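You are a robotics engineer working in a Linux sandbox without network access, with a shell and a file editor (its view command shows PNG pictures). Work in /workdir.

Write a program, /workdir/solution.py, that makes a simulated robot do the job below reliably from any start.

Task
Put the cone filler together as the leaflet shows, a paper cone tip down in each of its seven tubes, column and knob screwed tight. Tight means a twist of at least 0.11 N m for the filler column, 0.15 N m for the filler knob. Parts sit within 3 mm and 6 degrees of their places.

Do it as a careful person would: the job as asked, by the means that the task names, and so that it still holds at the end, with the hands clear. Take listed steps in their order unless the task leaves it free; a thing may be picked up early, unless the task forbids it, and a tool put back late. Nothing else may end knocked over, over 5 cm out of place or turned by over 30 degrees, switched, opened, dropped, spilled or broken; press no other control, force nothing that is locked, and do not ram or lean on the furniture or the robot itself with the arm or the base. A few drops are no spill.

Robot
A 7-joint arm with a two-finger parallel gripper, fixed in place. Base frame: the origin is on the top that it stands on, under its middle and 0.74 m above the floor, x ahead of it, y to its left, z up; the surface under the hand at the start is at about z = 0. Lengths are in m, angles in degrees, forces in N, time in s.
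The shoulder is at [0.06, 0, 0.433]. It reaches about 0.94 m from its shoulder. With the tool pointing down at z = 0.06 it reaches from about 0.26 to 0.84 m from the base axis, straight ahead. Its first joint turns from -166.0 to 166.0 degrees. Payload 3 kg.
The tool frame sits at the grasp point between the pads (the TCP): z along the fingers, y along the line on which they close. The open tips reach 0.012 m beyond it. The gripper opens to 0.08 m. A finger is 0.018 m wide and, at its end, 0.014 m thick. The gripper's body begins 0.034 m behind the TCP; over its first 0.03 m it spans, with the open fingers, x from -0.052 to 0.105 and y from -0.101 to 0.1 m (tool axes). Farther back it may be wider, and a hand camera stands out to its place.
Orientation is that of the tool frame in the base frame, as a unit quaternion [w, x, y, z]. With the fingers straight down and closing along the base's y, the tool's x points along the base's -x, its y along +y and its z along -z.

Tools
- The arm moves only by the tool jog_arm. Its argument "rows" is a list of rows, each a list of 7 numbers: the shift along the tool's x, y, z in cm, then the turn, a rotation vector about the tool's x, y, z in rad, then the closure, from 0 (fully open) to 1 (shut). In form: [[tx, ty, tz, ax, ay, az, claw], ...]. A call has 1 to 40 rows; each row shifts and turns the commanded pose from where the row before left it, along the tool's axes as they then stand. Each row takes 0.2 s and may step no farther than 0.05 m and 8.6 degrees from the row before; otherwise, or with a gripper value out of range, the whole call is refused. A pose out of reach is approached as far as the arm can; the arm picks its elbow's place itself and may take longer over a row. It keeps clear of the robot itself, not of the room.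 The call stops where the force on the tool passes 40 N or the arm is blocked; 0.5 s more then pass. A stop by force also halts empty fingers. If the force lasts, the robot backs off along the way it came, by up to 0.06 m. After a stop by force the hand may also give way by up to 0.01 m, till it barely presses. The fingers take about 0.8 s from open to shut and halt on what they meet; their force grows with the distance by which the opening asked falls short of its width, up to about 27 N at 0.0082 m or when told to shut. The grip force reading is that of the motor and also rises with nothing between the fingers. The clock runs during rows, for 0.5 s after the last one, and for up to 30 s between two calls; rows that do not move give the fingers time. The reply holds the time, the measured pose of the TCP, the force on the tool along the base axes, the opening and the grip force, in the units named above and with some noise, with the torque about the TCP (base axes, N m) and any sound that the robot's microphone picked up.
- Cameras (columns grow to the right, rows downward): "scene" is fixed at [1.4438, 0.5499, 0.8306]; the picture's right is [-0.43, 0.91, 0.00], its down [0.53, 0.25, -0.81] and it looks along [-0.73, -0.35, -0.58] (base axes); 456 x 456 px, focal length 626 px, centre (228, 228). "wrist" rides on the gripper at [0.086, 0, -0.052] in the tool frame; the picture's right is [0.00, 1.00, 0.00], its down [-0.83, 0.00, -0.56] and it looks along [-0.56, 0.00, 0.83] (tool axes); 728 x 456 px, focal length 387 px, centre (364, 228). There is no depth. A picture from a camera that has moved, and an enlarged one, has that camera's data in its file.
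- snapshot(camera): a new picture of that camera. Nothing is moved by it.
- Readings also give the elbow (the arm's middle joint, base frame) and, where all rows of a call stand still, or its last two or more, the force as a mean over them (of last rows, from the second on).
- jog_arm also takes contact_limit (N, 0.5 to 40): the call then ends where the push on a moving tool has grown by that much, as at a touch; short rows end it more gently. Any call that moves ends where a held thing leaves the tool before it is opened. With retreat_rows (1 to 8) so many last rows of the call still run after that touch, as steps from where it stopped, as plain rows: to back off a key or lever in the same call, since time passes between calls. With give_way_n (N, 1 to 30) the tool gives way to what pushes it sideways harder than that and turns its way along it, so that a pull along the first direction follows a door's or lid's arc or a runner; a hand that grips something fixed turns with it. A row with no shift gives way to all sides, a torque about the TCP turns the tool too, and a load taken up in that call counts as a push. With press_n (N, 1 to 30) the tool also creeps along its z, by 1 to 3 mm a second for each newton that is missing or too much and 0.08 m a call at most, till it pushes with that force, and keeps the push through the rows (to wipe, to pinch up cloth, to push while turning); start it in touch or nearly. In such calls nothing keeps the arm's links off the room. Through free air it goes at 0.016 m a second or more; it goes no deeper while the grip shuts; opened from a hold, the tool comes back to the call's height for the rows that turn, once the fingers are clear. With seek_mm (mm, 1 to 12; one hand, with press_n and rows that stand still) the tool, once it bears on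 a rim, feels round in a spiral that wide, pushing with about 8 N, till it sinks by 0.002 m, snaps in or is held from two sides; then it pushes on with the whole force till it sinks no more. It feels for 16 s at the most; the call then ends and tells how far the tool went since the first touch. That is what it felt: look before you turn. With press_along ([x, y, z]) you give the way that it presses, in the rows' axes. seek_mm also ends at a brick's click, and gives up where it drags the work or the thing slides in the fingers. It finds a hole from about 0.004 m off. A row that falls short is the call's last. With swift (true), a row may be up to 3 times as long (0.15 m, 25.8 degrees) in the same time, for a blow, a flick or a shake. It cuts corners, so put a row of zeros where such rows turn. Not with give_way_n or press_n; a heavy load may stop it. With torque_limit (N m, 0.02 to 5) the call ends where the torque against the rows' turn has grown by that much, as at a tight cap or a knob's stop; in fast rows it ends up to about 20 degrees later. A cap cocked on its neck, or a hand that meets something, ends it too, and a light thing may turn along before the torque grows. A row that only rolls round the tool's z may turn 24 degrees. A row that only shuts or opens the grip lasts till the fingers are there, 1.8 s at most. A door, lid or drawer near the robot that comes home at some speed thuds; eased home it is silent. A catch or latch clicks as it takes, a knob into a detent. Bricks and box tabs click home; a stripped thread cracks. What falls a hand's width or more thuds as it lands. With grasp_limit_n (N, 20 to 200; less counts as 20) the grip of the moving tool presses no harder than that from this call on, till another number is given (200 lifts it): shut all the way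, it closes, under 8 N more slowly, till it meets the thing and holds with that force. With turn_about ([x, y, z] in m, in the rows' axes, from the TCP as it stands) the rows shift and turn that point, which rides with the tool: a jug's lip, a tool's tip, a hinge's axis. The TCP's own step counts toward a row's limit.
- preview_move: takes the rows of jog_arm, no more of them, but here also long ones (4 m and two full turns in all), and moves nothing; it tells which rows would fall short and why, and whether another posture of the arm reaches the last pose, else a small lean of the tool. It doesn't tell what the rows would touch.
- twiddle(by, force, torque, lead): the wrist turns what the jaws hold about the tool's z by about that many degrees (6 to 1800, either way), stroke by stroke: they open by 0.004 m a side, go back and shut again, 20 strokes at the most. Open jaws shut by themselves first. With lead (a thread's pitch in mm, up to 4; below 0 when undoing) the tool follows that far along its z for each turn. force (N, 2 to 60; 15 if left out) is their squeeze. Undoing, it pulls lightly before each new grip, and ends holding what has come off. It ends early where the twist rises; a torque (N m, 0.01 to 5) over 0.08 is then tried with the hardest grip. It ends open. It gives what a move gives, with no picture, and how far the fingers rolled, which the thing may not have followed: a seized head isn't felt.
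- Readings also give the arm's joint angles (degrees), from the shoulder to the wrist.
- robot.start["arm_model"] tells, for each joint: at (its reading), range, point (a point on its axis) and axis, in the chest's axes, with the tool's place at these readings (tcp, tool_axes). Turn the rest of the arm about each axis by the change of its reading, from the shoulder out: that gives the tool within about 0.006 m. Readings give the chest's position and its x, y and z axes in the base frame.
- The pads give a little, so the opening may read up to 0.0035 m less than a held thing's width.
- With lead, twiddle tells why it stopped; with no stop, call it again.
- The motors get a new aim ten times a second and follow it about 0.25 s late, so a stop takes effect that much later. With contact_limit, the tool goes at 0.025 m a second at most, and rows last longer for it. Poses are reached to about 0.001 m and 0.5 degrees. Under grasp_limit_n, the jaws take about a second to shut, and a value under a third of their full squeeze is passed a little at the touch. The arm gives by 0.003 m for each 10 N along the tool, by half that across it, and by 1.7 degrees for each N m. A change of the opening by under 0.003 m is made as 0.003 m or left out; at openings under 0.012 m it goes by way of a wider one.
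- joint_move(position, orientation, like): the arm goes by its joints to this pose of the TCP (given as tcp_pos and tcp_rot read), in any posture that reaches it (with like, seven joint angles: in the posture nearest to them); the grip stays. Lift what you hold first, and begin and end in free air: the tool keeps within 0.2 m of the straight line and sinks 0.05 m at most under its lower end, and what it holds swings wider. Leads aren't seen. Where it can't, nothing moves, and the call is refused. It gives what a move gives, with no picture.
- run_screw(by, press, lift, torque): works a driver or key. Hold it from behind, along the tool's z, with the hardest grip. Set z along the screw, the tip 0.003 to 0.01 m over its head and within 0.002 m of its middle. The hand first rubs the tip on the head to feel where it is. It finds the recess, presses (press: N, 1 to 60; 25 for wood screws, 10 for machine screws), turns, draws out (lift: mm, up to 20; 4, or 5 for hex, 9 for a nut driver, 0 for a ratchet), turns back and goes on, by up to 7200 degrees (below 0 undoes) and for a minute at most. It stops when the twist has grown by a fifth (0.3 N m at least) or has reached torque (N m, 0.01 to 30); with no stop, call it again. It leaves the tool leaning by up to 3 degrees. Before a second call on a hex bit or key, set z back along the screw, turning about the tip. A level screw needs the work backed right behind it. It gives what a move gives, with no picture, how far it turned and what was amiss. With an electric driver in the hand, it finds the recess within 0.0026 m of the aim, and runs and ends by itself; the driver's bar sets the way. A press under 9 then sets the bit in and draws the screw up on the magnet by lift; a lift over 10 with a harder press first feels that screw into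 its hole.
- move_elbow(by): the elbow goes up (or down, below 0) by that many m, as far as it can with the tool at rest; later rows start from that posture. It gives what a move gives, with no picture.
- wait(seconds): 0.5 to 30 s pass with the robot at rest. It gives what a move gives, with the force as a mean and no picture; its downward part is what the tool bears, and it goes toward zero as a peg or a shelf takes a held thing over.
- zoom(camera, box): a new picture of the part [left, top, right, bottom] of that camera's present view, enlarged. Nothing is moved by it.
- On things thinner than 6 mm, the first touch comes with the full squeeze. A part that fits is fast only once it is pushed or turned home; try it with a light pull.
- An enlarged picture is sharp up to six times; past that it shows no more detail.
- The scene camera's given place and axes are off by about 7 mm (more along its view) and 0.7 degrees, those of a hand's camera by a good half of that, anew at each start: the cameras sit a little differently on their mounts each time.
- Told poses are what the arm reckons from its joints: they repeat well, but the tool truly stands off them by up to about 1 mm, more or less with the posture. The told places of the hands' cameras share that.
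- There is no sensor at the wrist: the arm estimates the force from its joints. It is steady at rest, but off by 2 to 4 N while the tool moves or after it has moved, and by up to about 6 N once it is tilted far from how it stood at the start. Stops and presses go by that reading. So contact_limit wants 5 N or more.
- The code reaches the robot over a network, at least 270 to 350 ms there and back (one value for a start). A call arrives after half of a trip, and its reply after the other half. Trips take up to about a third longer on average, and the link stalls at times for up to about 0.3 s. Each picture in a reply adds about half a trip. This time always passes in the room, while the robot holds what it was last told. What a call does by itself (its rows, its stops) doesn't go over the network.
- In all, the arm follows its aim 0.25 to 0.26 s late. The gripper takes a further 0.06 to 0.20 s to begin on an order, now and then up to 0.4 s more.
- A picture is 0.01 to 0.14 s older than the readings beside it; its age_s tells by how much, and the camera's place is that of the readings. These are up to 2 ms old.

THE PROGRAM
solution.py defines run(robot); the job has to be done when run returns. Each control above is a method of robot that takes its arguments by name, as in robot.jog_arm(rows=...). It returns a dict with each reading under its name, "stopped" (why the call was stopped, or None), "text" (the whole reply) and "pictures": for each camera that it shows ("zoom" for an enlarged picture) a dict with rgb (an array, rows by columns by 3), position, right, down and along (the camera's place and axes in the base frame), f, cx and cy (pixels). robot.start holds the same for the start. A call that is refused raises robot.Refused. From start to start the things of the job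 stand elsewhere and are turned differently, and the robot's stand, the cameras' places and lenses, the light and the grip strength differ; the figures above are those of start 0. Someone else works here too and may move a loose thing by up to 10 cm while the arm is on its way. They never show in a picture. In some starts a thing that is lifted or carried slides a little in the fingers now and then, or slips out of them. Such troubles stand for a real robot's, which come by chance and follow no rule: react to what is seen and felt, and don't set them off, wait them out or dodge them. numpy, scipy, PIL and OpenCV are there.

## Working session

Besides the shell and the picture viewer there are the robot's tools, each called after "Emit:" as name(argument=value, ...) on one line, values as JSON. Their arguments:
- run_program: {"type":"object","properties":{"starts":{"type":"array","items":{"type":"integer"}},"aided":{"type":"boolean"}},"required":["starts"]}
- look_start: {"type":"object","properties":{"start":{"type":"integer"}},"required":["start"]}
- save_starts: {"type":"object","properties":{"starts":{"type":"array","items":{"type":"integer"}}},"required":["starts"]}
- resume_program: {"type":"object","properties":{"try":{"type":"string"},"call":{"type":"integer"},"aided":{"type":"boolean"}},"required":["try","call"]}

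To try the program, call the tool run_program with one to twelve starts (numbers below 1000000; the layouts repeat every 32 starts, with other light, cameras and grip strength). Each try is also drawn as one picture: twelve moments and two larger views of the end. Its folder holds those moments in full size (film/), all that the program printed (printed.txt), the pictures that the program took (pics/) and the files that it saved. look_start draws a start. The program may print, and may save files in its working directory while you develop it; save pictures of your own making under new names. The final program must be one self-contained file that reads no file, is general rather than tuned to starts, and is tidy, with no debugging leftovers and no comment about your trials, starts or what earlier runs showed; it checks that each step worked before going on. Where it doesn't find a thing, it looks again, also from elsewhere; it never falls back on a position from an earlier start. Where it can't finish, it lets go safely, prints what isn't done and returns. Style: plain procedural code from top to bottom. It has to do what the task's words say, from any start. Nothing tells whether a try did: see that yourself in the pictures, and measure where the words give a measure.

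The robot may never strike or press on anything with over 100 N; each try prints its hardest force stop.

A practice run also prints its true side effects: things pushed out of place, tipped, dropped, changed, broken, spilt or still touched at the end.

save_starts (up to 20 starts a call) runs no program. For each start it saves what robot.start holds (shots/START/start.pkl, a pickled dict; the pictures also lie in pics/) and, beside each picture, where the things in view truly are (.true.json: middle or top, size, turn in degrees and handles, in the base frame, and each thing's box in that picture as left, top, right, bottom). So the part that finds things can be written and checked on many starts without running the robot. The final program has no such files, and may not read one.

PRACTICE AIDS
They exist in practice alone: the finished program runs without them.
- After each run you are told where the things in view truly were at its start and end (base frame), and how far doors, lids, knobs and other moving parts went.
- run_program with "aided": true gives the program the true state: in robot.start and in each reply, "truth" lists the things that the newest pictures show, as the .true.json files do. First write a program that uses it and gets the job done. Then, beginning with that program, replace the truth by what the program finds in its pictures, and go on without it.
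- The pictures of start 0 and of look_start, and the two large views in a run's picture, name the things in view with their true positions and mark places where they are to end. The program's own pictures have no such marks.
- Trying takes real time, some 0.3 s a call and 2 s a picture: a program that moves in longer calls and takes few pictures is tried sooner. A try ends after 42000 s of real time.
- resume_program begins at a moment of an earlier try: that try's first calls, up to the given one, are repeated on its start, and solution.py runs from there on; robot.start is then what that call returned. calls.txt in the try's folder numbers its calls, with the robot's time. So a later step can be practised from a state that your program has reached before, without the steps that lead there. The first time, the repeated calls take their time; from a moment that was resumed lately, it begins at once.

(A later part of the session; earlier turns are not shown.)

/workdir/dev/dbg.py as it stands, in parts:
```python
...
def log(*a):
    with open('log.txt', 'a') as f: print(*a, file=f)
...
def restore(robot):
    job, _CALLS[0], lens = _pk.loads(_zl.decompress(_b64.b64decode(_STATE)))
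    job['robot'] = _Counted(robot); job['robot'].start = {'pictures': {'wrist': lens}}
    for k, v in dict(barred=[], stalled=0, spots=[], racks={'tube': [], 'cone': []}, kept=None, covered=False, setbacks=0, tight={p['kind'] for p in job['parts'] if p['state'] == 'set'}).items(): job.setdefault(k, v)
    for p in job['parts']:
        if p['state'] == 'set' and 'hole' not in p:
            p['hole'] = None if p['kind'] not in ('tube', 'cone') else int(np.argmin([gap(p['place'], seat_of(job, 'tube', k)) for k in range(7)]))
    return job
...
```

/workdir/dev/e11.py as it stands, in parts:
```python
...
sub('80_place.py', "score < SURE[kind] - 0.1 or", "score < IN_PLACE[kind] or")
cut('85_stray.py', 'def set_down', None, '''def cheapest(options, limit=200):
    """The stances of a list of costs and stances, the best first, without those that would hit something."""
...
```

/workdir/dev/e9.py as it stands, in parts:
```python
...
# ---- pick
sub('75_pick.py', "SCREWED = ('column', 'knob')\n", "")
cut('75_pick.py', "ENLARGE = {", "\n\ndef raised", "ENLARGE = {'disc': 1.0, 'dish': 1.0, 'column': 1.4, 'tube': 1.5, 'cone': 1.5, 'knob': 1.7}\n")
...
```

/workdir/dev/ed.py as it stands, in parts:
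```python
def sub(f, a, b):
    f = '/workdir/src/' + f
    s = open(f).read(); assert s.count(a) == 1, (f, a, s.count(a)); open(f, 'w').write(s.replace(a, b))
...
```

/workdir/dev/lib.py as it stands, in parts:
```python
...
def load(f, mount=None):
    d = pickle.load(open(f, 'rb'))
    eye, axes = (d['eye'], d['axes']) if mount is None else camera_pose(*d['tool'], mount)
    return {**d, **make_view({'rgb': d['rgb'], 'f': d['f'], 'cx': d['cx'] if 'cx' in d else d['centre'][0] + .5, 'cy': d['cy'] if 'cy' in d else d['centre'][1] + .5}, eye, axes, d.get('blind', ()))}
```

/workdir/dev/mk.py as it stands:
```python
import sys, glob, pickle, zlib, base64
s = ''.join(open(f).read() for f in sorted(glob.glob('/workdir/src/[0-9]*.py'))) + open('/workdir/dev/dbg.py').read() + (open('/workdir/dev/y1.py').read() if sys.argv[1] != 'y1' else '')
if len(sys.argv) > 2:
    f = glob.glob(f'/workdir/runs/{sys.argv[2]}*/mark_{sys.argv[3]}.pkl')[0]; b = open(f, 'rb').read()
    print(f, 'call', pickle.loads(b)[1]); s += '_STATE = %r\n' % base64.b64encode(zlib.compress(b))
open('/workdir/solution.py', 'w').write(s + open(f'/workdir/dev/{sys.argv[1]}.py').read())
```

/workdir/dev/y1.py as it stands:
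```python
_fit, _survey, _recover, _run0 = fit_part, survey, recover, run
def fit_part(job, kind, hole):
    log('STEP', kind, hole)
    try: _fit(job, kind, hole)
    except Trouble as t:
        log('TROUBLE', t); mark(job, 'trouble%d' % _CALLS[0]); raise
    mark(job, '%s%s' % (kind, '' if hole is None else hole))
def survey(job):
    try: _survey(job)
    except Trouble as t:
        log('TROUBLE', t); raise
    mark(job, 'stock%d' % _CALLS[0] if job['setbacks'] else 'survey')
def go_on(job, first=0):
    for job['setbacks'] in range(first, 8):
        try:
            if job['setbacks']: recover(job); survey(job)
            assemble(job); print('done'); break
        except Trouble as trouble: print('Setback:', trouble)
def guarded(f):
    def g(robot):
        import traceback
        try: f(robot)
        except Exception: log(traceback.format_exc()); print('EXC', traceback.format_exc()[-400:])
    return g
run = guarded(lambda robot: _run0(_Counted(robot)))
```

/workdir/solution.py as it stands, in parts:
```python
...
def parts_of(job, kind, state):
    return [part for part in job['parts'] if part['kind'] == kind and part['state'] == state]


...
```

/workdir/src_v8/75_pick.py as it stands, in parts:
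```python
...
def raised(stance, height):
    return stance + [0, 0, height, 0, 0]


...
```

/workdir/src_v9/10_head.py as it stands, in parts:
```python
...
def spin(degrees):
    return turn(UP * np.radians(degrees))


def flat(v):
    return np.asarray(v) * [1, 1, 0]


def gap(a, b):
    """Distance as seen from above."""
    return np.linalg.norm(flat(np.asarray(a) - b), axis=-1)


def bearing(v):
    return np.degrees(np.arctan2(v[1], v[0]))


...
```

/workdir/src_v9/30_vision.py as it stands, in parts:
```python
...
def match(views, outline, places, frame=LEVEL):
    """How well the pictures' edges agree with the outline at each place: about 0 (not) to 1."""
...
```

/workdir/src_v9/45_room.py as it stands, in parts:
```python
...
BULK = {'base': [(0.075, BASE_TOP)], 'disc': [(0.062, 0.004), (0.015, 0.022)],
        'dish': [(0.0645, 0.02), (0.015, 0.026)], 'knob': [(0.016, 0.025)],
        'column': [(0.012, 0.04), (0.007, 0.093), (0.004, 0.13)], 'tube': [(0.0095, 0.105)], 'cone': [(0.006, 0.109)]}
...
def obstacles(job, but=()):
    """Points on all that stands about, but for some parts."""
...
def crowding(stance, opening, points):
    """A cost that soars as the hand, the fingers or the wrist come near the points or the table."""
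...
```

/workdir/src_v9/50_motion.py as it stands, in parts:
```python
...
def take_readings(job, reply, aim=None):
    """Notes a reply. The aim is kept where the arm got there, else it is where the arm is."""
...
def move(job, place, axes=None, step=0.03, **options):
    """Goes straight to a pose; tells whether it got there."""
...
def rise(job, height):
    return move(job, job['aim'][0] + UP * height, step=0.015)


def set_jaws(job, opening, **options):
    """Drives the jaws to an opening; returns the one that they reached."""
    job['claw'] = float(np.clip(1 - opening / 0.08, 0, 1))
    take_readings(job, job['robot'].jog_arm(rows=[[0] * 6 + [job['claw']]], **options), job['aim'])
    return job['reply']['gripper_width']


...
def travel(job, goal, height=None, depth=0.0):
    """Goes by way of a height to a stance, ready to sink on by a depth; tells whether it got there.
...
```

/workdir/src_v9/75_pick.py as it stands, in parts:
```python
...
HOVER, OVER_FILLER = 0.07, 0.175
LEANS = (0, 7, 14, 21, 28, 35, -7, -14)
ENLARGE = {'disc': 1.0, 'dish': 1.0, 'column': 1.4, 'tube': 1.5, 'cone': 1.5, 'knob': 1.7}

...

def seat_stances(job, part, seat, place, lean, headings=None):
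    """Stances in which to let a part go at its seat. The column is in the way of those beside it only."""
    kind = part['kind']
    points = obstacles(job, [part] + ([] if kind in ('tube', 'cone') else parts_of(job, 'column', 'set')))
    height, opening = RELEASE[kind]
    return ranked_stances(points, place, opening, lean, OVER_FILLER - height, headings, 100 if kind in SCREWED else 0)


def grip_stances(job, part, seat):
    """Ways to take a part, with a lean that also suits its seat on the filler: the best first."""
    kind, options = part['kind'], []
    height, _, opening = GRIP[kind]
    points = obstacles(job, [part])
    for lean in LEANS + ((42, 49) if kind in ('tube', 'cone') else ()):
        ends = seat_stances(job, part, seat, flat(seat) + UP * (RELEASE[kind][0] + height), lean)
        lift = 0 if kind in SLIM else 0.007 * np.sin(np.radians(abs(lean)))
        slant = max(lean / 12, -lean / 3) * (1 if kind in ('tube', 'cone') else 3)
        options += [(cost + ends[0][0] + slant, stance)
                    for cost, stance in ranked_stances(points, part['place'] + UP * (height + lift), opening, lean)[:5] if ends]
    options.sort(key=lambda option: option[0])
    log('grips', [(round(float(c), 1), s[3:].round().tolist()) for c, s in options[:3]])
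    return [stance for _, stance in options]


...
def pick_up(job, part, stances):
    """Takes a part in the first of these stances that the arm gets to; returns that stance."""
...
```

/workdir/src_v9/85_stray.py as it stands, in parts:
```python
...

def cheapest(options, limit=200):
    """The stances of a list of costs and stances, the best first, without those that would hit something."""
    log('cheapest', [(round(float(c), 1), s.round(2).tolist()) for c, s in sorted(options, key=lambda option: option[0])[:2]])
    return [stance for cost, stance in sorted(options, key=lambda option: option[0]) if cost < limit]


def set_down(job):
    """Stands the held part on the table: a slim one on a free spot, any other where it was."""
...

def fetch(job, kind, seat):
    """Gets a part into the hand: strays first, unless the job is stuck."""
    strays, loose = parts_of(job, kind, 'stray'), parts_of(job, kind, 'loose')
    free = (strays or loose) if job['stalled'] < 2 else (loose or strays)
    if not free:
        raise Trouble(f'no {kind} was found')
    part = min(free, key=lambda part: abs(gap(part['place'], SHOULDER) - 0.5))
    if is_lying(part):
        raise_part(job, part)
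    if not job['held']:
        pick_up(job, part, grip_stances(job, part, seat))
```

Emit:
resume_program(try="057_start141", call=445)

```text
start 141: the program ran to its end; ended at 934 s after 114 calls; force stops 0; side effects: none; picture: runs/059_start141/film.png
truly, at the start (base frame, m): filler base middle [0.507, 0.032, 0.017], turned 21.0 degrees; guide disc middle [0.701, -0.01, 0.011], turned 113.0 degrees; cone tube middle [0.852, 0.16, 0.059], turned 178.0 degrees; paper cone middle [0.322, 0.203, 0.061], turned 157.0 degrees; cone tube middle [0.81, 0.162, 0.059], turned 178.0 degrees; paper cone middle [0.284, 0.219, 0.061], turned 157.0 degrees; cone tube middle [0.768, 0.163, 0.059], turned 178.0 degrees; paper cone middle [0.245, 0.236, 0.061], turned 157.0 degrees; cone tube middle [0.726, 0.165, 0.059], turned 178.0 degrees; paper cone middle [0.206, 0.252, 0.061], turned 157.0 degrees; cone tube middle [0.829, 0.111, 0.059], turned 178.0 degrees; paper cone middle [0.283, 0.165, 0.061], turned 157.0 degrees; cone tube middle [0.787, 0.112, 0.059], turned 178.0 degrees; paper cone middle [0.244, 0.181, 0.061], turned 157.0 degrees; cone tube middle [0.745, 0.114, 0.059], turned 178.0 degrees; paper cone middle [0.206, 0.198, 0.061], turned 157.0 degrees
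truly, at the end (base frame, m): filler base middle [0.507, 0.032, 0.017], turned 21.0 degrees; guide disc middle [0.507, 0.032, 0.073], turned 72.0 degrees; cone tube middle [0.492, 0.072, 0.063], turned 176.0 degrees; paper cone middle [0.492, 0.072, 0.069], turned -173.0 degrees; paper cone middle [0.465, 0.045, 0.069], turned 104.0 degrees; cone tube middle [0.467, 0.046, 0.063], turned -16.0 degrees; filling dish middle [0.2, 0.049, 0.013], turned 158.0 degrees; filler knob middle [0.416, 0.282, 0.013], turned 83.0 degrees; cone rack middle [0.254, 0.204, 0.02], turned 157.0 degrees; peg block middle [0.522, 0.268, 0.011], turned -179.0 degrees; leaflet middle [0.51, -0.225, 0.133], turned 179.0 degrees
[0.228, 0.04, 0.024, 0.0, 21.0] room -7.2 strain 1.7  the arm would meet the robot's body; short 
[0.23, 0.04, 0.094, 0.0, 21.0] room 6.1 strain 5.6  the arm would meet the robot's body; short 
[0.218, 0.04, 0.024, 0.0, 28.0] room 0.6 strain 1.2  the arm would meet the robot's body; short 
[0.218, 0.04, 0.094, 0.0, 28.0] room 2.8 strain 4.4  the arm would meet the robot's body; short 
[0.205, 0.04, 0.024, 0.0, 35.0] room 0.9 strain 0.7  the arm would meet the robot's body; short 
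[0.208, 0.04, 0.094, 0.0, 35.0] room 3.5 strain 2.9  the arm would meet the robot's body; short 
[0.192, 0.04, 0.024, 0.0, 42.0] room 2.4 strain 0.3  the arm would meet the robot's body; short 
[0.195, 0.04, 0.094, 0.0, 42.0] room 5.6 strain 1.8  the arm would meet the robot's body; short 
[0.178, 0.04, 0.024, 0.0, 49.0] room -0.1 strain 0.2  the arm would meet the robot's body; short 
[0.18, 0.04, 0.094, 0.0, 49.0] room 0.5 strain 0.9  the arm would meet the robot's body; short 
[0.205, 0.04, 0.024, 25.0, 35.0] room -4.9 strain 0.6  the arm would meet the robot's body; short 
[0.198, 0.04, 0.024, -25.0, 35.0] room -12.7 strain 1.4  the arm would meet the robot's body; short 
[0.19, 0.04, 0.024, 25.0, 42.0] room -8.2 strain 0.3  the arm would meet the robot's body; short 
[0.175, -0.08, 0.024, 0.0, 35.0] room -12.6 strain 1.3  the arm would meet the robot's body; short 
[0.138, 0.12, 0.024, 0.0, 35.0] room -31.0 strain 1.9  the arm would meet the robot's body; short 
[0.132, 0.12, 0.024, 0.0, 42.0] room -31.0 strain 1.2  the arm would meet the robot's body; short 
[0.167, -0.1, 0.106, -15.0, 49.0] room 9.8 strain 0.7  the arm would meet the robot's body; short 
[0.14, -0.1, 0.176, -15.0, 49.0] room -8.1 strain 5.7  the arm would meet the robot's body; short
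```

```bash
cd /workdir/dev && cat > l4.py <<'E'
from lib import *
for k in range(16):
    d,_,_=pickle.load(open(sorted(f for f in glob.glob('/workdir/runs/0[3-5]*/mark_survey.pkl') if int(f.split('start')[1].split('/')[0])%32==k)[-1],'rb'))
    print(k,' '.join('%s r%.2f (%.2f,%.2f)'%(p['kind'],gap(p['place'],0),*p['place'][:2]) for p in d['parts'] if p['kind'] in('base','disc','dish','knob','column')))
E
python3 l4.py; cd ..; grep -h "is not where it was" runs/0[3-5]*/printed.txt | sort | uniq -c; ls -d runs/0[3-5]* | wc -l
```

```text
0 base r0.49 (0.49,0.07) disc r0.73 (0.73,0.03) dish r0.28 (0.27,0.04) knob r0.41 (0.40,-0.05) column r0.53 (0.47,0.25)
1 base r0.53 (0.07,-0.53) disc r0.75 (-0.02,-0.75) dish r0.31 (0.05,-0.30) knob r0.63 (0.20,-0.60) column r0.57 (0.25,-0.52)
2 base r0.46 (0.27,-0.37) disc r0.71 (0.45,-0.54) dish r0.23 (0.10,-0.21) knob r0.43 (0.39,-0.17) column r0.49 (0.39,-0.29)
3 base r0.45 (0.45,-0.03) disc r0.25 (0.24,0.09) dish r0.66 (0.66,0.05) knob r0.74 (0.70,-0.22) column r0.53 (0.49,-0.20)
4 base r0.48 (0.28,0.40) disc r0.67 (0.49,0.46) dish r0.28 (0.21,0.19) knob r0.45 (0.14,0.43) column r0.56 (0.21,0.52)
5 base r0.48 (0.47,0.07) disc r0.79 (0.79,-0.05) dish r0.26 (0.26,-0.02) knob r0.63 (0.63,-0.00) column r0.56 (0.52,0.22)
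6 base r0.45 (0.43,-0.12) disc r0.22 (0.21,-0.06) dish r0.68 (0.68,-0.04) knob r0.67 (0.61,-0.27) column r0.53 (0.45,-0.27)
7 base r0.54 (0.54,0.01) disc r0.72 (0.72,0.00) dish r0.26 (0.26,0.01) knob r0.66 (0.64,0.16) column r0.64 (0.59,0.24)
8 base r0.54 (0.09,-0.53) disc r0.76 (0.03,-0.76) dish r0.24 (-0.00,-0.24) knob r0.38 (0.26,-0.28) column r0.56 (0.25,-0.50)
9 base r0.50 (0.50,-0.03) disc r0.77 (0.77,-0.06) dish r0.29 (0.29,-0.03) knob r0.51 (0.48,-0.18) column r0.55 (0.54,0.11)
10 base r0.53 (0.53,0.05) disc r0.81 (0.81,0.02) dish r0.28 (0.28,0.02) knob r0.46 (0.42,0.19) column r0.59 (0.55,0.23)
11 base r0.45 (0.03,-0.45) disc r0.68 (-0.03,-0.68) dish r0.24 (-0.01,-0.24) knob r0.46 (0.18,-0.42) column r0.53 (0.17,-0.50)
12 base r0.44 (0.43,-0.12) disc r0.23 (0.22,0.07) dish r0.64 (0.63,-0.11) knob r0.43 (0.30,-0.30) column r0.48 (0.39,-0.29)
13 base r0.51 (0.51,0.03) disc r0.70 (0.70,-0.01) dish r0.29 (0.29,0.02) knob r0.50 (0.41,0.28) column r0.59 (0.52,0.27)
14 base r0.51 (0.03,-0.51) disc r0.80 (-0.01,-0.80) dish r0.32 (0.08,-0.30) knob r0.66 (0.05,-0.66) column r0.66 (0.25,-0.61)
15 base r0.49 (0.48,0.09) disc r0.67 (0.67,-0.02) dish r0.27 (0.27,-0.06) knob r0.38 (0.27,0.26) column r0.64 (0.59,0.25)
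      1     raise Trouble(f'the {kind} is not where it was')
      1 <run_path>.Trouble: the knob is not where it was
      2 Setback: the column is not where it was
      4 Setback: the cone is not where it was
      2 Setback: the disc is not where it was
      3 Setback: the dish is not where it was
     21 Setback: the filler is not where it was
     37 Setback: the knob is not where it was
     14 Setback: the tube is not where it was
98
```

```bash
cd /workdir && python3 - <<'E'
import glob,re,collections,numpy as np
d=collections.defaultdict(list)
for f in sorted(glob.glob('runs/05[67]*/log.txt')):
    for l in open(f):
        if l.startswith('STEP'): k=l.split()[1]
        m=re.match(r'(grips|ends) \[\(([\d.]+), \[(.*?)\]',l)
        if m: d[m.group(1),k].append((float(m.group(2)),f[5:17],m.group(3)))
for k in sorted(d): print(k,len(d[k]),np.median([a[0] for a in d[k]]),sorted(d[k],reverse=True)[:6])
E
```

```text
('ends', 'column') 24 0.4 [(4.2, '057_start70/', '126.0, -0.0'), (3.2, '057_start139', '50.0, -0.0'), (3.1, '057_start47/', '156.0, -0.0'), (2.9, '057_start34/', '47.0, -0.0'), (2.0, '057_start99/', '92.0, 0.0'), (1.4, '057_start37/', '105.0, -0.0')]
('ends', 'cone') 166 2.8 [(13.3, '057_start143', '121.0, 35.0'), (12.9, '057_start47/', '121.0, 35.0'), (10.0, '057_start41/', '104.0, 35.0'), (8.7, '057_start34/', '-24.0, 21.0'), (8.4, '057_start37/', '108.0, 21.0'), (7.6, '057_start37/', '-78.0, 49.0')]
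('ends', 'disc') 23 0.2 [(0.6, '057_start70/', '316.0, 35.0'), (0.5, '057_start47/', '-10.0, -0.0'), (0.5, '057_start41/', '333.0, -0.0'), (0.5, '057_start37/', '-11.0, -0.0'), (0.5, '057_start34/', '-38.0, 0.0'), (0.5, '057_start143', '-10.0, 0.0')]
('ends', 'dish') 23 2.5 [(3.9, '057_start70/', '351.0, -0.0'), (3.4, '057_start99/', '324.0, -0.0'), (2.9, '057_start41/', '10.0, 28.0'), (2.9, '056_start143', '13.0, 21.0'), (2.8, '057_start47/', '1.0, 28.0'), (2.8, '057_start139', '-70.0, 28.0')]
('ends', 'knob') 22 0.9 [(1.3, '057_start70/', '78.0, -0.0'), (1.3, '057_start41/', '92.0, 7.0'), (1.2, '057_start99/', '92.0, -0.0'), (1.1, '057_start37/', '105.0, 0.0'), (1.1, '057_start143', '108.0, 0.0'), (1.0, '057_start47/', '108.0, -0.0')]
('ends', 'tube') 167 4.0 [(16.1, '057_start99/', '67.0, 49.0'), (14.9, '057_start70/', '19.0, -7.0'), (14.6, '057_start99/', '71.0, 42.0'), (13.2, '057_start143', '-87.0, 21.0'), (12.6, '057_start99/', '-91.0, 49.0'), (12.3, '057_start47/', '-87.0, 28.0')]
('grips', 'column') 24 0.6000000000000001 [(1.6, '057_start70/', '-35.0, 0.0'), (1.5, '057_start99/', '-25.0, 0.0'), (1.4, '057_start34/', '-41.0, 0.0'), (1.3, '057_start37/', '25.0, 0.0'), (1.1, '057_start47/', '26.0, 0.0'), (1.1, '057_start41/', '12.0, 0.0')]
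('grips', 'cone') 162 6.1 [(18.7, '057_start143', '19.0, 35.0'), (18.5, '057_start47/', '19.0, 35.0'), (15.4, '057_start41/', '28.0, 35.0'), (14.1, '057_start37/', '35.0, 21.0'), (13.7, '057_start34/', '-35.0, 21.0'), (12.8, '057_start37/', '18.0, 49.0')]
('grips', 'disc') 25 1.0 [(17.1, '057_start70/', '2.0, 35.0'), (14.5, '056_start70/', '2.0, 35.0'), (12.6, '057_start99/', '2.0, 35.0'), (4.9, '056_start46/', '49.0, 14.0'), (4.9, '056_start174', '49.0, 14.0'), (4.9, '056_start110', '49.0, 14.0')]
('grips', 'dish') 29 11.1 [(30.2, '057_start141', '6.0, 35.0'), (29.9, '057_start141', '6.0, 35.0'), (28.5, '057_start141', '6.0, 35.0'), (15.1, '057_start164', '16.0, 35.0'), (14.9, '056_start164', '16.0, 35.0'), (13.7, '057_start37/', '-6.0, 28.0')]
('grips', 'knob') 22 2.5 [(7.2, '056_start129', '-233.0, 0.0'), (5.8, '057_start41/', '85.0, 7.0'), (4.0, '057_start139', '-134.0, 0.0'), (3.4, '057_start164', '-4.0, 0.0'), (2.9, '056_start164', '-4.0, 0.0'), (2.9, '056_start139', '-146.0, 0.0')]
('grips', 'tube') 164 7.3 [(28.6, '057_start99/', '-17.0, 49.0'), (24.0, '057_start99/', '-17.0, 42.0'), (19.8, '057_start99/', '-18.0, 35.0'), (19.5, '057_start70/', '-239.0, -7.0'), (18.6, '057_start99/', '-6.0, 49.0'), (15.4, '057_start47/', '-164.0, 28.0')]
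```

```bash
cd /workdir/dev && cat > /tmp/e.py <<'E'
import sys; sys.path.insert(0,'/workdir/dev')
from ed import *
sub('85_stray.py','''def cheapest(options, limit=200):
    """The stances of a list of costs and stances, the best first, without those that would hit something."""
    log('cheapest', [(round(float(c), 1), s.round(2).tolist()) for c, s in sorted(options, key=lambda option: option[0])[:2]])
    return [stance for cost, stance in sorted(options, key=lambda option: option[0]) if cost < limit]


''','')
sub('75_pick.py','''LEANS = (0, 7, 14, 21, 28, 35, -7, -14)
''','''MOST_LEAN = {'column': 35, 'disc': 42, 'tube': 49, 'cone': 49, 'dish': 35, 'knob': 35}
''')
sub('75_pick.py','''def seat_stances(''','''def cheapest(options, limit=200):
    """The stances of a list of costs and stances, the best first, without those that would hit something."""
    log('cheapest', [(round(float(c), 1), s.round(2).tolist()) for c, s in sorted(options, key=lambda option: option[0])[:2]])
    return [stance for cost, stance in sorted(options, key=lambda option: option[0]) if cost < limit]


def seat_stances(''')
sub('75_pick.py','''"""Ways to take a part, with a lean that also suits its seat on the filler: the best first."""''','''"""Costs and stances that take a part, with a lean that also suits its seat on the filler."""''')
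sub('75_pick.py','''    for lean in LEANS + ((42, 49) if kind in ('tube', 'cone') else ()):''','''    for lean in range(-14, MOST_LEAN[kind] + 1, 7):''')
sub('75_pick.py','''    options.sort(key=lambda option: option[0])
    log('grips', [(round(float(c), 1), s[3:].round().tolist()) for c, s in options[:3]])
    return [stance for _, stance in options]
''','''    log('grips', [(round(float(c), 1), s[3:].round().tolist()) for c, s in sorted(options, key=lambda option: option[0])[:3]])
    return options
''')
sub('85_stray.py','''def fetch(job, kind, seat):''','''def draw_out(job, dish):
    """Drags the dish away from the robot's foot, with the shut fingers inside its rim."""
    points, options = obstacles(job, [dish]), []
    for heading in bearing(dish['place']) + np.arange(-60, 61, 15):
        way = spin(heading)[:, 0]
        hook = np.array([*(dish['place'] + way * 0.042)[:2], 0.028, heading, MOST_LEAN['dish']])
        room = gap(points, dish['place'] + way * 0.05).min() - BULK['dish'][0][0]
        options.append((crowding(hook, 0, points) + 50 * np.exp(-room / 0.01), hook))
    set_jaws(job, 0)
    for hook in cheapest(options)[:3]:
        if travel(job, raised(hook, 0.03)) and move(job, hook[:3], step=0.004, contact_limit=8):
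            way = spin(hook[3])[:, 0]
            move(job, hook[:3] + way * 0.06, step=0.005, contact_limit=8)
            dish['place'] = flat(job['place']) - way * 0.053
            rise(job, 0.03)
            return


def fetch(job, kind, seat):''')
sub('85_stray.py','''    if not job['held']:
        pick_up(job, part, grip_stances(job, part, seat))''','''    if kind == 'dish' and gap(part['place'], 0) < 0.25 and not cheapest(grip_stances(job, part, seat), 20):
        draw_out(job, part)
    if not job['held']:
        pick_up(job, part, cheapest(grip_stances(job, part, seat)))''')
E
python3 /tmp/e.py && cat > x21.py <<'E'
@guarded
def run(robot):
    job = restore(robot)
    take_readings(job, job['robot'].wait(seconds=0.5))
    go_on(job)
E
cd .. && python3 dev/mk.py x21 057_start141 stock445
```

```text
/workdir/runs/057_start141/mark_stock445.pkl call 445
```

Emit:
resume_program(try="057_start141", call=445)

```text
start 141: the program ran to its end; ended at 1168 s after 78 calls; force stops 0; side effects: none; picture: runs/060_start141/film.png
truly, at the start (base frame, m): filler base middle [0.507, 0.032, 0.017], turned 21.0 degrees; guide disc middle [0.701, -0.01, 0.011], turned 113.0 degrees; cone tube middle [0.852, 0.16, 0.059], turned 178.0 degrees; paper cone middle [0.322, 0.203, 0.061], turned 157.0 degrees; cone tube middle [0.81, 0.162, 0.059], turned 178.0 degrees; paper cone middle [0.284, 0.219, 0.061], turned 157.0 degrees; cone tube middle [0.768, 0.163, 0.059], turned 178.0 degrees; paper cone middle [0.245, 0.236, 0.061], turned 157.0 degrees; cone tube middle [0.726, 0.165, 0.059], turned 178.0 degrees; paper cone middle [0.206, 0.252, 0.061], turned 157.0 degrees; cone tube middle [0.829, 0.111, 0.059], turned 178.0 degrees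; paper cone middle [0.283, 0.165, 0.061], turned 157.0 degrees; cone tube middle [0.787, 0.112, 0.059], turned 178.0 degrees; paper cone middle [0.244, 0.181, 0.061], turned 157.0 degrees; cone tube middle [0.745, 0.114, 0.059], turned 178.0 degrees; paper cone middle [0.206, 0.198, 0.061], turned 157.0 degrees
truly, at the end (base frame, m): filler base middle [0.507, 0.032, 0.017], turned 21.0 degrees; guide disc middle [0.507, 0.032, 0.073], turned 72.0 degrees; cone tube middle [0.538, 0.003, 0.063], turned 10.0 degrees; paper cone middle [0.549, 0.038, 0.069], turned 159.0 degrees; cone tube middle [0.472, 0.009, 0.063], turned -73.0 degrees; paper cone middle [0.53, 0.07, 0.069], turned 137.0 degrees; cone tube middle [0.492, 0.072, 0.063], turned 176.0 degrees; paper cone middle [0.494, 0.073, 0.069], turned -171.0 degrees; cone tube middle [0.55, 0.038, 0.063], turned -154.0 degrees; paper cone middle [0.466, 0.047, 0.069], turned 100.0 degrees; cone tube middle [0.504, -0.011, 0.063], turned -132.0 degrees; paper cone middle [0.471, 0.009, 0.069], turned 82.0 degrees; cone tube middle [0.467, 0.046, 0.063], turned -16.0 degrees; paper cone middle [0.502, -0.01, 0.069], turned 132.0 degrees; paper cone middle [0.537, 0.001, 0.069], turned 98.0 degrees; filling dish middle [0.508, 0.032, 0.129], turned 125.0 degrees
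done
```

```bash
cd /workdir && head -36 runs/060_start141/log.txt | cut -c1-210; grep -E "SEATED|TROUBLE" runs/060_start141/log.txt
```

```text
  #446 wait t887 [445.5, 303.7, 201.9, -141.9, 9.8] q [22, 14, 14, 145, -15, 12, -169] F [-0.4, 0.0, 1.2] M [0.11, 0.12, -0.05] w 0.0451 0.0 NOT 
STEP dish None
grips [(30.2, [6.0, 35.0]), (37.0, [186.0, -7.0]), (37.4, [174.0, -14.0])]
cheapest [(30.2, [0.2, 0.05, 0.03, 6.2, 35.0]), (37.0, [0.2, 0.05, 0.03, 186.2, -7.0])]
  #447 jog_ t891 [445.4, 303.7, 201.6, -141.9, 9.8] q [22, 14, 14, 145, -15, 12, -169] F [-0.5, -0.1, 1.3] M [0.12, 0.11, -0.04] w 0.0 25.0  
cheapest [(2.5, [0.24, 0.04, 0.03, -2.04, 35.0]), (2.6, [0.24, 0.03, 0.03, -17.04, 35.0])]
way 25.2 0.202 23.1
  #448 join t897 [252.2, 46.9, 200.0, -2.1, 34.9] q [47, -10, -41, 169, -1, 53, 11] F [3.2, -1.9, 0.1] M [0.06, 0.14, -0.15] w 0.0 25.1  
  #449 join t898 [242.2, 44.6, 148.3, -1.9, 35.2] q [51, 7, -39, 168, 18, 42, -3] F [2.9, -1.7, 1.1] M [0.16, -0.03, -0.14] w 0.0 25.0  
  #450 join t900 [241.7, 44.7, 117.8, -1.8, 34.8] q [38, 14, -22, 167, 25, 37, -8] F [4.0, -1.5, -0.1] M [0.18, 0.36, -0.09] w 0.0 24.9  
  #451 join t901 [242.4, 44.6, 87.9, -2.2, 34.9] q [28, 22, -12, 164, 28, 32, -11] F [2.4, -1.0, 0.4] M [0.02, 0.08, 0.01] w 0.0 24.6  
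  #452 join t902 [242.2, 44.8, 57.9, -2.3, 34.9] q [20, 29, -4, 161, 28, 26, -12] F [3.0, -1.6, 1.0] M [0.25, 0.34, -0.12] w 0.0 24.9  
  #453 jog_ t905 [242.2, 44.3, 27.3, -2.3, 34.9] q [17, 36, -1, 158, 30, 22, -14] F [2.5, -2.2, -0.3] M [0.08, 0.23, -0.15] w 0.0 24.3  
  #454 jog_ t907 [282.2, 43.3, 27.8, -2.3, 34.8] q [19, 36, -5, 152, 26, 28, -12] F [2.4, -0.8, -1.0] M [0.05, 0.3, -0.13] w 0.0 25.2 NOT stopped in row 10: the force on the tool changed by as much as was asked
  #455 jog_ t909 [281.7, 43.2, 58.4, -2.3, 34.7] q [20, 30, -8, 156, 24, 31, -10] F [2.4, -0.8, -1.3] M [0.11, 0.28, -0.14] w 0.0 24.5  
grips [(15.9, [15.0, 35.0]), (16.2, [3.0, 35.0]), (16.9, [-9.0, 35.0])]
cheapest [(15.9, [0.23, 0.05, 0.03, 14.95, 35.0]), (16.2, [0.23, 0.05, 0.03, 2.95, 35.0])]
  #456 jog_ t912 [281.8, 43.1, 58.0, -2.3, 34.8] q [20, 30, -8, 156, 24, 31, -10] F [2.3, -1.1, -1.2] M [0.13, 0.28, -0.18] w 0.0454 0.1  
way 19.7 0.2 22.8
  #457 join t913 [281.6, 43.5, 148.3, -2.3, 34.7] q [22, 8, -13, 162, 12, 44, 0] F [3.0, -2.5, -1.3] M [0.35, 0.3, -0.2] w 0.0454 0.1  
  #458 join t915 [265.5, 46.9, 199.8, 6.4, 34.9] q [23, -6, -12, 166, 2, 54, 3] F [1.7, -2.2, -1.4] M [0.14, 0.22, -0.13] w 0.0454 0.1  
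  #459 join t916 [238.6, 48.0, 158.7, 15.1, 35.2] q [25, 2, -10, 169, 0, 44, 0] F [2.6, -1.8, 0.8] M [0.33, 0.11, -0.07] w 0.0454 0.1  
  #460 join t918 [229.3, 45.0, 98.5, 15.1, 35.1] q [15, 18, 0, 167, 0, 30, 0] F [2.5, -1.2, 1.6] M [0.1, 0.07, -0.03] w 0.0454 0.1  
  look 0
sight dish 0.86 [2.2, 0.8, -0.0] [231.4, 46.0, -0.0]
  #462 jog_ t920 [231.3, 46.4, 53.6, 15.0, 35.2] q [15, 30, 0, 163, 0, 22, 0] F [2.5, -1.3, 0.2] M [0.24, 0.1, -0.32] w 0.0454 0.1  
  look 1
sight dish 0.86 [0.2, 0.1, -0.1] [231.6, 46.1, -0.1]
  #464 jog_ t922 [231.8, 46.2, 28.7, 15.1, 35.1] q [15, 36, 0, 160, 0, 19, 0] F [2.9, -0.8, 1.7] M [0.19, 0.05, -0.16] w 0.0454 0.0  
  #465 jog_ t924 [231.5, 46.1, 28.4, 14.9, 35.1] q [15, 36, 0, 160, 0, 19, 0] F [3.5, -1.3, 1.6] M [0.17, 0.2, -0.16] w 0.0293 40.3  
  #466 jog_ t926 [231.0, 46.1, 63.7, 14.9, 35.1] q [14, 27, 0, 164, 0, 24, 0] F [2.4, -2.1, -2.0] M [0.48, 0.06, -0.25] w 0.0293 39.9  
ends [(2.6, [-22.0, 35.0]), (2.7, [30.0, 35.0]), (4.6, [81.0, 35.0])]
way 35.7 0.263 17.2
  #467 join t928 [231.7, 45.9, 123.9, 15.1, 35.1] q [14, 11, 1, 169, 0, 35, 0] F [2.9, -1.3, -2.8] M [-0.1, 0.36, -0.27] w 0.0293 39.5  
  #468 join t930 [250.6, 51.0, 263.3, 15.0, 35.0] q [6, -22, 10, 168, 3, 69, -3] F [2.2, -1.1, -2.4] M [-0.08, 0.36, -0.29] w 0.0293 40.1  
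  #469 join t932 [507.4, 31.5, 233.3, -21.8, 35.0] q [-6, 20, 5, 122, 11, 71, 15] F [2.2, -1.8, -2.2] M [0.16, 0.22, -0.15] w 0.0293 40.0  
SEATED dish 0.82 [0.2, 0.4, -0.3] 0.0
SEATED knob 0.82 [-0.3, -0.7, 1.7] -8.5
```

```bash
cd /workdir && sed -i "s/move(job, hook\[:3\] + way \* 0.06, step=0.005, contact_limit=8)/move(job, hook[:3] + way * 0.06, step=0.005, contact_limit=12)/" src/85_stray.py && python3 - <<'E'
import glob,re,numpy as np
for f in sorted(glob.glob('runs/0[2-5]*/log.txt')):
    step=None
    for l in open(f):
        if l.startswith('STEP'): step=l.split()[1:]
        m=re.match(r'filler ([\d.]+) (\[.*?\]) (.*)',l)
        if m and np.linalg.norm(eval(m.group(2)))>12: print(f[5:-8],step,l.strip())
        if 'could not be calibrated' in l: print(f,l.strip())
E
cat dev/j3.py
```

```text
043_start35 ['column', 'None'] filler 0.92 [16.4, -62.1, -0.7] -5.3
043_start35 ['tube', '2'] filler 0.4 [-33.0, -44.6, -0.2] -7.4
043_start35 ['knob', 'None'] filler 0.22 [55.9, -25.9, 0.1] 22.0
043_start35 ['knob', 'None'] filler 0.65 [48.6, -21.3, -0.5] -17.4
043_start37 ['column', 'None'] filler 0.95 [-20.3, -15.9, -0.1] 19.9
043_start37 ['tube', '2'] filler 0.44 [-81.8, -8.1, -0.0] -1.1
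043_start37 ['cone', '1'] filler 0.71 [-31.5, 26.4, -0.9] -16.1
043_start39 ['column', 'None'] filler 0.95 [35.3, 78.7, -0.7] 6.7
043_start39 ['tube', '2'] filler 0.41 [-38.9, -68.7, 0.0] 6.0
043_start39 ['cone', '1'] filler 0.7 [-49.8, 32.3, -0.2] -4.5
043_start40 ['column', 'None'] filler 0.94 [7.2, -48.8, -0.1] 3.6
043_start40 ['disc', 'None'] filler 0.86 [-47.3, -20.6, -0.5] -2.1
043_start40 ['dish', 'None'] filler 0.59 [14.3, -55.0, 0.1] 3.6
043_start44 ['column', 'None'] filler 0.93 [59.6, -64.2, -0.7] 7.4
043_start44 ['tube', '2'] filler 0.4 [-24.9, 17.7, 1.2] 4.6
043_start44 ['knob', 'None'] filler 0.66 [-43.5, -30.3, -0.3] 7.0
043_start47 ['column', 'None'] filler 0.95 [-58.3, 30.4, -0.1] 8.9
043_start47 ['disc', 'None'] filler 0.87 [62.2, -44.0, -0.6] 3.6
043_start47 ['knob', 'None'] filler 0.68 [29.6, 16.1, -0.1] -18.8
049_start3 None filler 0.97 [56.2, -50.9, -1.3] -0.1
import sys,glob
SRC=sys.argv[1]
from lib import *
for f in sorted(glob.glob(f'/workdir/{SRC}/[0-9]*.py')): exec(compile(open(f).read(), f, 'exec'))
NEW='descents' in open(f'/workdir/{SRC}/40_arm.py').read()
from multiprocessing import Pool
def jac(q):
    p,A=forward(q); J=[]
    for k in range(7):
        d=q.copy(); d[k]+=0.01; p2,A2=forward(d)
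        J.append(np.r_[p2-p,Rotation.from_matrix(A2@A.T).as_rotvec()]/np.radians(0.01))
    return np.array(J).T
def sim(q,depth):
    q=q.copy(); room=99; q0=q.copy(); n=int(depth/0.005)
    for k in range(n):
        q+=np.degrees(np.linalg.pinv(jac(q))@np.r_[0,0,-depth/n,0,0,0]); room=min(room,(q-JOINT_RANGE[:,0]).min(),(JOINT_RANGE[:,1]-q).min())
    return q,room
def go(job,goal,depth,h):
    job['reply']['gripper_width']=0.02
    a=(job,goal,h,depth,obstacles(job)) if NEW else (job,goal,h,obstacles(job))
    path,q=way_to(*a)
    qe,room=sim(q[-1],depth)
    job['aim']=forward(qe); job['place'],job['axes']=job['aim']; job['reply']['joint angles']=np.clip(qe,JOINT_RANGE[:,0],JOINT_RANGE[:,1])
    return q[-1],qe,room
def one(d):
    job=pickle.load(open(d+'/mark_disc.pkl','rb'))[0]; out=[]; t0=time.process_time(); rooms=[]
    for kind in ('tube','cone'):
      for hole in range(7):
        seat=seat_of(job,kind,hole); free=parts_of(job,kind,'loose')
        if not free: continue
        part=min(free,key=lambda part: abs(gap(part['place'],SHOULDER)-0.5))
        st=grip_stances(job,part,seat)[0]
        a=go(job,raised(st,0.07),0.07,0.2)
        r1=hand_room(st[:3],tool_axes(st),GRIP[kind][2],obstacles(job,[part]))
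        axes=tool_axes(st); part.update(state='held',offset=axes.T@(part['place']-st[:3]),turn=axes.T); job['held']=part
        place=flat(seat)+UP*(RELEASE[kind][0]+GRIP[kind][0])
        en=seat_stances(job,part,seat,place,st[4])[0][1]
        r2=hand_room(en[:3],tool_axes(en),RELEASE[kind][1],obstacles(job,[part]))
        depth=0.175-RELEASE[kind][0]
        b=go(job,raised(en,depth),depth,0.285)
        part.update(state='set',place=seat,hole=hole); job['held']=None
        rooms.append([r1[0],r1[1],r2[0],r2[1]])
        for nm,(q0,q1,room),s in (('pick',a,st),('put',b,en)):
            if room<6 or abs(q1[2])>60 or (nm=='put' and (r2[0]<0.007 or s[4]<0 or s[4]>35)): out.append(f'  {kind}{hole} {nm} h{wrap(s[3]-bearing(s[:3]-SHOULDER)):.0f} l{s[4]:.0f} {q0.round().astype(int).tolist()} {q1.round().astype(int).tolist()} room {room:.0f} hand {mm(r2)}')
    return '\n'.join([d.split('/')[-1]+f' rooms {mm(np.min(rooms,0))} cpu {time.process_time()-t0:.0f}']+out)
if __name__=='__main__':
    ds=[d for r in sys.argv[2:] for d in sorted(glob.glob(f'/workdir/runs/{r}*')) if glob.glob(d+'/mark_disc.pkl')]
    with Pool(2) as p:
        for o in p.imap(one,ds): print(o)
```

```bash
cd /workdir/dev && sed -e "s/st=grip_stances(job,part,seat)\[0\]/st=cheapest(grip_stances(job,part,seat))[0]/" -e "s/    for kind in ('tube','cone'):/    sh=-0.08*unit(flat(job['base']['place']))\n    for p in job['parts']:\n        if p['state']=='set': p['place']=p['place']+sh\n    job['base']['place']=[p for p in job['parts'] if p['kind']=='base'][0]['place']\n    job['parts']=[p for p in job['parts'] if p['kind']!='dish']\n    for kind in ('tube','cone'):/" -e "s/or s\[4\]<0 or s\[4\]>35//" j3.py > j4.py && timeout 550 python3 j4.py src 057_start70 057_start99 057_start139 057_start34 057_start47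 057_start41 2>&1 | cut -c1-170
```

```text
057_start70 rooms [24.6, 8.0, 6.2, 3.6] cpu 46
  tube2 put h-168 l14 [-132, 27, 130, 163, 132, -30, 45] [-128, -26, 133, 163, 134, 22, 60] room 5 hand [9.6, 9.0]
  cone2 put h24 l21 [0, -21, -15, 165, -15, 56, -9] [1, 9, -16, 165, -12, 27, -10] room 7 hand [6.2, 7.7]
057_start99 rooms [6.6, 5.6, 5.3, 3.0] cpu 50
  tube1 put h12 l49 [24, 6, -16, 139, -5, 85, -6] [22, 30, -13, 136, 0, 63, -9] room 35 hand [5.3, 3.0]
  tube3 pick h24 l35 [-29, -2, 18, 169, -13, 47, -6] [-29, 17, 12, 165, -29, 35, 7] room 5 hand [11.0, 4.6]
  tube6 put h72 l49 [-26, 1, 40, 146, -41, 72, -27] [-21, 33, 30, 139, -62, 69, -4] room 28 hand [5.8, 3.0]
  cone2 put h0 l21 [0, -18, 0, 163, 0, 56, 0] [0, 9, 0, 163, 0, 29, 0] room 10 hand [6.0, 7.8]
057_start139 rooms [11.0, 9.6, 5.5, 4.0] cpu 41
  tube1 put h96 l21 [-65, -21, -24, 165, -45, 44, -54] [-65, 19, -28, 157, -71, 13, -24] room 8 hand [5.5, 4.3]
057_start34 rooms [8.8, 12.1, 4.7, 4.0] cpu 44
  tube1 put h132 l7 [-24, -27, -38, 169, -40, 35, -102] [-29, 21, -30, 166, -30, -11, -103] room 4 hand [4.7, 7.4]
  tube4 put h-24 l14 [-81, -11, 10, 155, 9, 49, 15] [-80, 19, 9, 154, 7, 21, 15] room 17 hand [5.5, 9.1]
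057_start47 rooms [6.3, 6.3, 7.8, 3.3] cpu 38
  cone3 pick h0 l21 [31, -2, 0, 170, 0, 33, 0] [31, 17, 0, 167, 0, 17, 0] room 4 hand [7.8, 7.5]
057_start41 rooms [17.4, 8.8, 4.7, 4.2] cpu 38
  tube2 put h144 l7 [31, -25, -35, 169, -36, 31, -117] [24, 21, -24, 165, -24, -11, -121] room 5 hand [4.7, 8.4]
  tube3 put h48 l-7 [-39, -31, 42, 170, 45, 37, -81] [-34, 22, 33, 167, 34, -12, -80] room 3 hand [4.7, 11.8]
  cone3 put h36 l21 [-23, -14, 25, 158, -6, 52, -27] [-26, 14, 21, 156, -33, 33, -5] room 15 hand [6.6, 7.9]
```

```bash
cd /workdir && cat > dev/y6.py <<'E'

_gs = grip_stances
_seen = set()
def grip_stances(job, part, seat):
    o = _gs(job, part, seat); k = part['kind']
    if k == 'dish' and k not in _seen and gap(part['place'], 0) < 0.25:
        _seen.add(k); return []
    want = {'disc': 42, 'knob': 35 if job['base']['place'][1] < -0.2 else 21, 'cone': 49 if len(parts_of(job, 'cone', 'set')) % 2 else None}.get(k)
    return [(c + (0 if want is None or s[4] == want else 30), s) for c, s in o]
E
python3 dev/mk.py y6 && python3 -c "import ast;ast.parse(open('solution.py').read())"
```

```text
(no output)
```

Emit:
run_program(starts=[102,98,108,107], aided=true)

```text
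start 102: the program ran to its end; ended at 1171 s after 514 calls; force stops 0; side effects: none; picture: runs/061_start102/film.png
truly, at the start (base frame, m): filler base middle [0.428, -0.12, 0.017], turned -94.0 degrees; guide disc middle [0.213, -0.06, 0.011], turned 157.0 degrees; cone tube middle [0.157, -0.231, 0.059], turned -32.0 degrees; paper cone middle [0.67, -0.23, 0.061], turned 2.0 degrees; cone tube middle [0.193, -0.253, 0.059], turned -32.0 degrees; paper cone middle [0.712, -0.229, 0.061], turned 2.0 degrees; cone tube middle [0.228, -0.275, 0.059], turned -32.0 degrees; paper cone middle [0.754, -0.228, 0.061], turned 2.0 degrees; cone tube middle [0.264, -0.297, 0.059], turned -32.0 degrees; paper cone middle [0.796, -0.226, 0.061], turned 2.0 degrees; cone tube middle [0.201, -0.199, 0.059], turned -32.0 degrees; paper cone middle [0.69, -0.179, 0.061], turned 2.0 degrees; cone tube middle [0.237, -0.221, 0.059], turned -32.0 degrees; paper cone middle [0.732, -0.178, 0.061], turned 2.0 degrees; cone tube middle [0.273, -0.243, 0.059], turned -32.0 degrees; paper cone middle [0.774, -0.177, 0.061], turned 2.0 degrees
truly, at the end (base frame, m): filler base middle [0.428, -0.12, 0.017], turned -95.0 degrees; guide disc middle [0.428, -0.119, 0.073], turned 110.0 degrees; cone tube middle [0.452, -0.155, 0.063], turned 38.0 degrees; paper cone middle [0.457, -0.089, 0.069], turned -29.0 degrees; cone tube middle [0.388, -0.135, 0.063], turned -64.0 degrees; paper cone middle [0.391, -0.096, 0.069], turned -42.0 degrees; cone tube middle [0.391, -0.097, 0.063], turned -136.0 degrees; paper cone middle [0.414, -0.159, 0.069], turned -63.0 degrees; paper cone middle [0.47, -0.123, 0.069], turned -24.0 degrees; cone tube middle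 [0.47, -0.123, 0.063], turned -55.0 degrees; paper cone middle [0.422, -0.078, 0.069], turned -94.0 degrees; cone tube middle [0.415, -0.16, 0.063], turned -40.0 degrees; paper cone middle [0.388, -0.132, 0.069], turned 139.0 degrees; paper cone middle [0.452, -0.156, 0.069], turned -88.0 degrees; filling dish middle [0.428, -0.12, 0.129], turned 56.0 degrees; filler knob middle [0.428, -0.12, 0.155], turned -104.0 degrees
The cone filler is put together.

start 98: the program ran to its end; ended at 1119 s after 502 calls; force stops 0; side effects: none; picture: runs/061_start98/film.png
truly, at the start (base frame, m): filler base middle [0.267, -0.371, 0.017], turned -137.0 degrees; guide disc middle [0.455, -0.541, 0.011], turned -10.0 degrees; cone tube middle [0.581, -0.422, 0.059], turned 127.0 degrees; paper cone middle [0.328, -0.144, 0.061], turned 121.0 degrees; cone tube middle [0.556, -0.388, 0.059], turned 127.0 degrees; paper cone middle [0.306, -0.108, 0.061], turned 121.0 degrees; cone tube middle [0.531, -0.355, 0.059], turned 127.0 degrees; paper cone middle [0.284, -0.072, 0.061], turned 121.0 degrees; cone tube middle [0.505, -0.321, 0.059], turned 127.0 degrees; paper cone middle [0.262, -0.036, 0.061], turned 121.0 degrees; cone tube middle [0.529, -0.435, 0.059], turned 127.0 degrees; paper cone middle [0.274, -0.152, 0.061], turned 121.0 degrees; cone tube middle [0.503, -0.402, 0.059], turned 127.0 degrees; paper cone middle [0.252, -0.116, 0.061], turned 121.0 degrees; cone tube middle [0.478, -0.368, 0.059], turned 127.0 degrees; paper cone middle [0.231, -0.08, 0.061], turned 121.0 degrees
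truly, at the end (base frame, m): filler base middle [0.266, -0.371, 0.017], turned -137.0 degrees; guide disc middle [0.267, -0.371, 0.073], turned 17.0 degrees; cone tube middle [0.296, -0.402, 0.063], turned 117.0 degrees; paper cone middle [0.31, -0.369, 0.069], turned 107.0 degrees; cone tube middle [0.23, -0.392, 0.063], turned 100.0 degrees; paper cone middle [0.292, -0.336, 0.069], turned 134.0 degrees; cone tube middle [0.254, -0.33, 0.063], turned 178.0 degrees; paper cone middle [0.225, -0.355, 0.069], turned 18.0 degrees; cone tube middle [0.309, -0.368, 0.063], turned -164.0 degrees; paper cone middle [0.26, -0.413, 0.069], turned 51.0 degrees; cone tube middle [0.26, -0.413, 0.063], turned -160.0 degrees; paper cone middle [0.255, -0.33, 0.069], turned 131.0 degrees; cone tube middle [0.227, -0.355, 0.063], turned 176.0 degrees; paper cone middle [0.23, -0.391, 0.069], turned 75.0 degrees; cone tube middle [0.291, -0.335, 0.063], turned -114.0 degrees; paper cone middle [0.294, -0.403, 0.069], turned 99.0 degrees
The cone filler is put together.

start 108: the program ran to its end; ended at 1083 s after 496 calls; force stops 0; side effects: none; picture: runs/061_start108/film.png
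truly, at the start (base frame, m): filler base middle [0.428, -0.12, 0.017], turned 13.0 degrees; guide disc middle [0.216, 0.069, 0.011], turned -36.0 degrees; cone tube middle [0.104, -0.21, 0.059], turned -7.0 degrees; paper cone middle [0.614, -0.304, 0.061], turned 9.0 degrees; cone tube middle [0.146, -0.215, 0.059], turned -7.0 degrees; paper cone middle [0.655, -0.297, 0.061], turned 9.0 degrees; cone tube middle [0.187, -0.22, 0.059], turned -7.0 degrees; paper cone middle [0.697, -0.291, 0.061], turned 9.0 degrees; cone tube middle [0.229, -0.226, 0.059], turned -7.0 degrees; paper cone middle [0.738, -0.284, 0.061], turned 9.0 degrees; cone tube middle [0.131, -0.163, 0.059], turned -7.0 degrees; paper cone middle [0.627, -0.251, 0.061], turned 9.0 degrees; cone tube middle [0.173, -0.168, 0.059], turned -7.0 degrees; paper cone middle [0.668, -0.245, 0.061], turned 9.0 degrees; cone tube middle [0.215, -0.174, 0.059], turned -7.0 degrees; paper cone middle [0.71, -0.238, 0.061], turned 9.0 degrees
truly, at the end (base frame, m): filler base middle [0.428, -0.12, 0.017], turned 13.0 degrees; guide disc middle [0.428, -0.12, 0.073], turned -40.0 degrees; cone tube middle [0.389, -0.138, 0.063], turned -1.0 degrees; paper cone middle [0.456, -0.088, 0.069], turned 99.0 degrees; cone tube middle [0.39, -0.101, 0.063], turned 114.0 degrees; paper cone middle [0.389, -0.101, 0.069], turned -165.0 degrees; paper cone middle [0.418, -0.161, 0.069], turned 85.0 degrees; cone tube middle [0.471, -0.121, 0.063], turned 8.0 degrees; paper cone middle [0.454, -0.155, 0.069], turned -36.0 degrees; cone tube middle [0.454, -0.154, 0.063], turned 107.0 degrees; paper cone middle [0.471, -0.122, 0.069], turned 1.0 degrees; cone tube middle [0.418, -0.162, 0.063], turned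 -37.0 degrees; paper cone middle [0.42, -0.078, 0.069], turned 172.0 degrees; paper cone middle [0.388, -0.138, 0.069], turned 58.0 degrees; filling dish middle [0.428, -0.12, 0.129], turned -44.0 degrees; filler knob middle [0.428, -0.12, 0.155], turned 31.0 degrees
The cone filler is put together.

start 107: the program ran to its end; ended at 1673 s after 761 calls; force stops 0; side effects: none; picture: runs/061_start107/film.png
truly, at the start (base frame, m): filler base middle [0.028, -0.448, 0.017], turned 82.0 degrees; guide disc middle [-0.027, -0.682, 0.011], turned 88.0 degrees; cone tube middle [0.226, -0.729, 0.059], turned 108.0 degrees; paper cone middle [0.257, -0.333, 0.061], turned 81.0 degrees; cone tube middle [0.213, -0.689, 0.059], turned 108.0 degrees; paper cone middle [0.264, -0.291, 0.061], turned 81.0 degrees; cone tube middle [0.2, -0.65, 0.059], turned 108.0 degrees; paper cone middle [0.27, -0.25, 0.061], turned 81.0 degrees; cone tube middle [0.187, -0.61, 0.059], turned 108.0 degrees; paper cone middle [0.277, -0.208, 0.061], turned 81.0 degrees; cone tube middle [0.172, -0.725, 0.059], turned 108.0 degrees; paper cone middle [0.211, -0.304, 0.061], turned 81.0 degrees; cone tube middle [0.159, -0.685, 0.059], turned 108.0 degrees; paper cone middle [0.218, -0.262, 0.061], turned 81.0 degrees; cone tube middle [0.146, -0.645, 0.059], turned 108.0 degrees; paper cone middle [0.224, -0.221, 0.061], turned 81.0 degrees
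truly, at the end (base frame, m): filler base middle [0.013, -0.412, 0.017], turned 81.0 degrees; guide disc middle [0.013, -0.412, 0.073], turned 29.0 degrees; cone tube middle [0.049, -0.437, 0.063], turned 5.0 degrees; paper cone middle [0.054, -0.402, 0.069], turned 64.0 degrees; cone tube middle [-0.018, -0.441, 0.063], turned -73.0 degrees; paper cone middle [0.031, -0.374, 0.069], turned 116.0 degrees; cone tube middle [-0.008, -0.375, 0.063], turned -173.0 degrees; paper cone middle [-0.029, -0.405, 0.069], turned -36.0 degrees; cone tube middle [0.055, -0.4, 0.063], turned -3.0 degrees; paper cone middle [0.014, -0.455, 0.069], turned -6.0 degrees; cone tube middle [0.017, -0.455, 0.063], turned -151.0 degrees; paper cone middle [-0.006, -0.374, 0.069], turned 75.0 degrees; cone tube middle [-0.029, -0.406, 0.063], turned 8.0 degrees; paper cone middle [-0.02, -0.439, 0.069], turned 29.0 degrees; cone tube middle [0.029, -0.373, 0.063], turned -103.0 degrees; paper cone middle [0.048, -0.438, 0.069], turned 41.0 degrees
Setback: the filler is not where it was
Setback: the filler is not where it was
Setback: the knob is not where it was
Setback: the knob would not go in
Setback: the knob would not go in
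The cone filler is put together.
```

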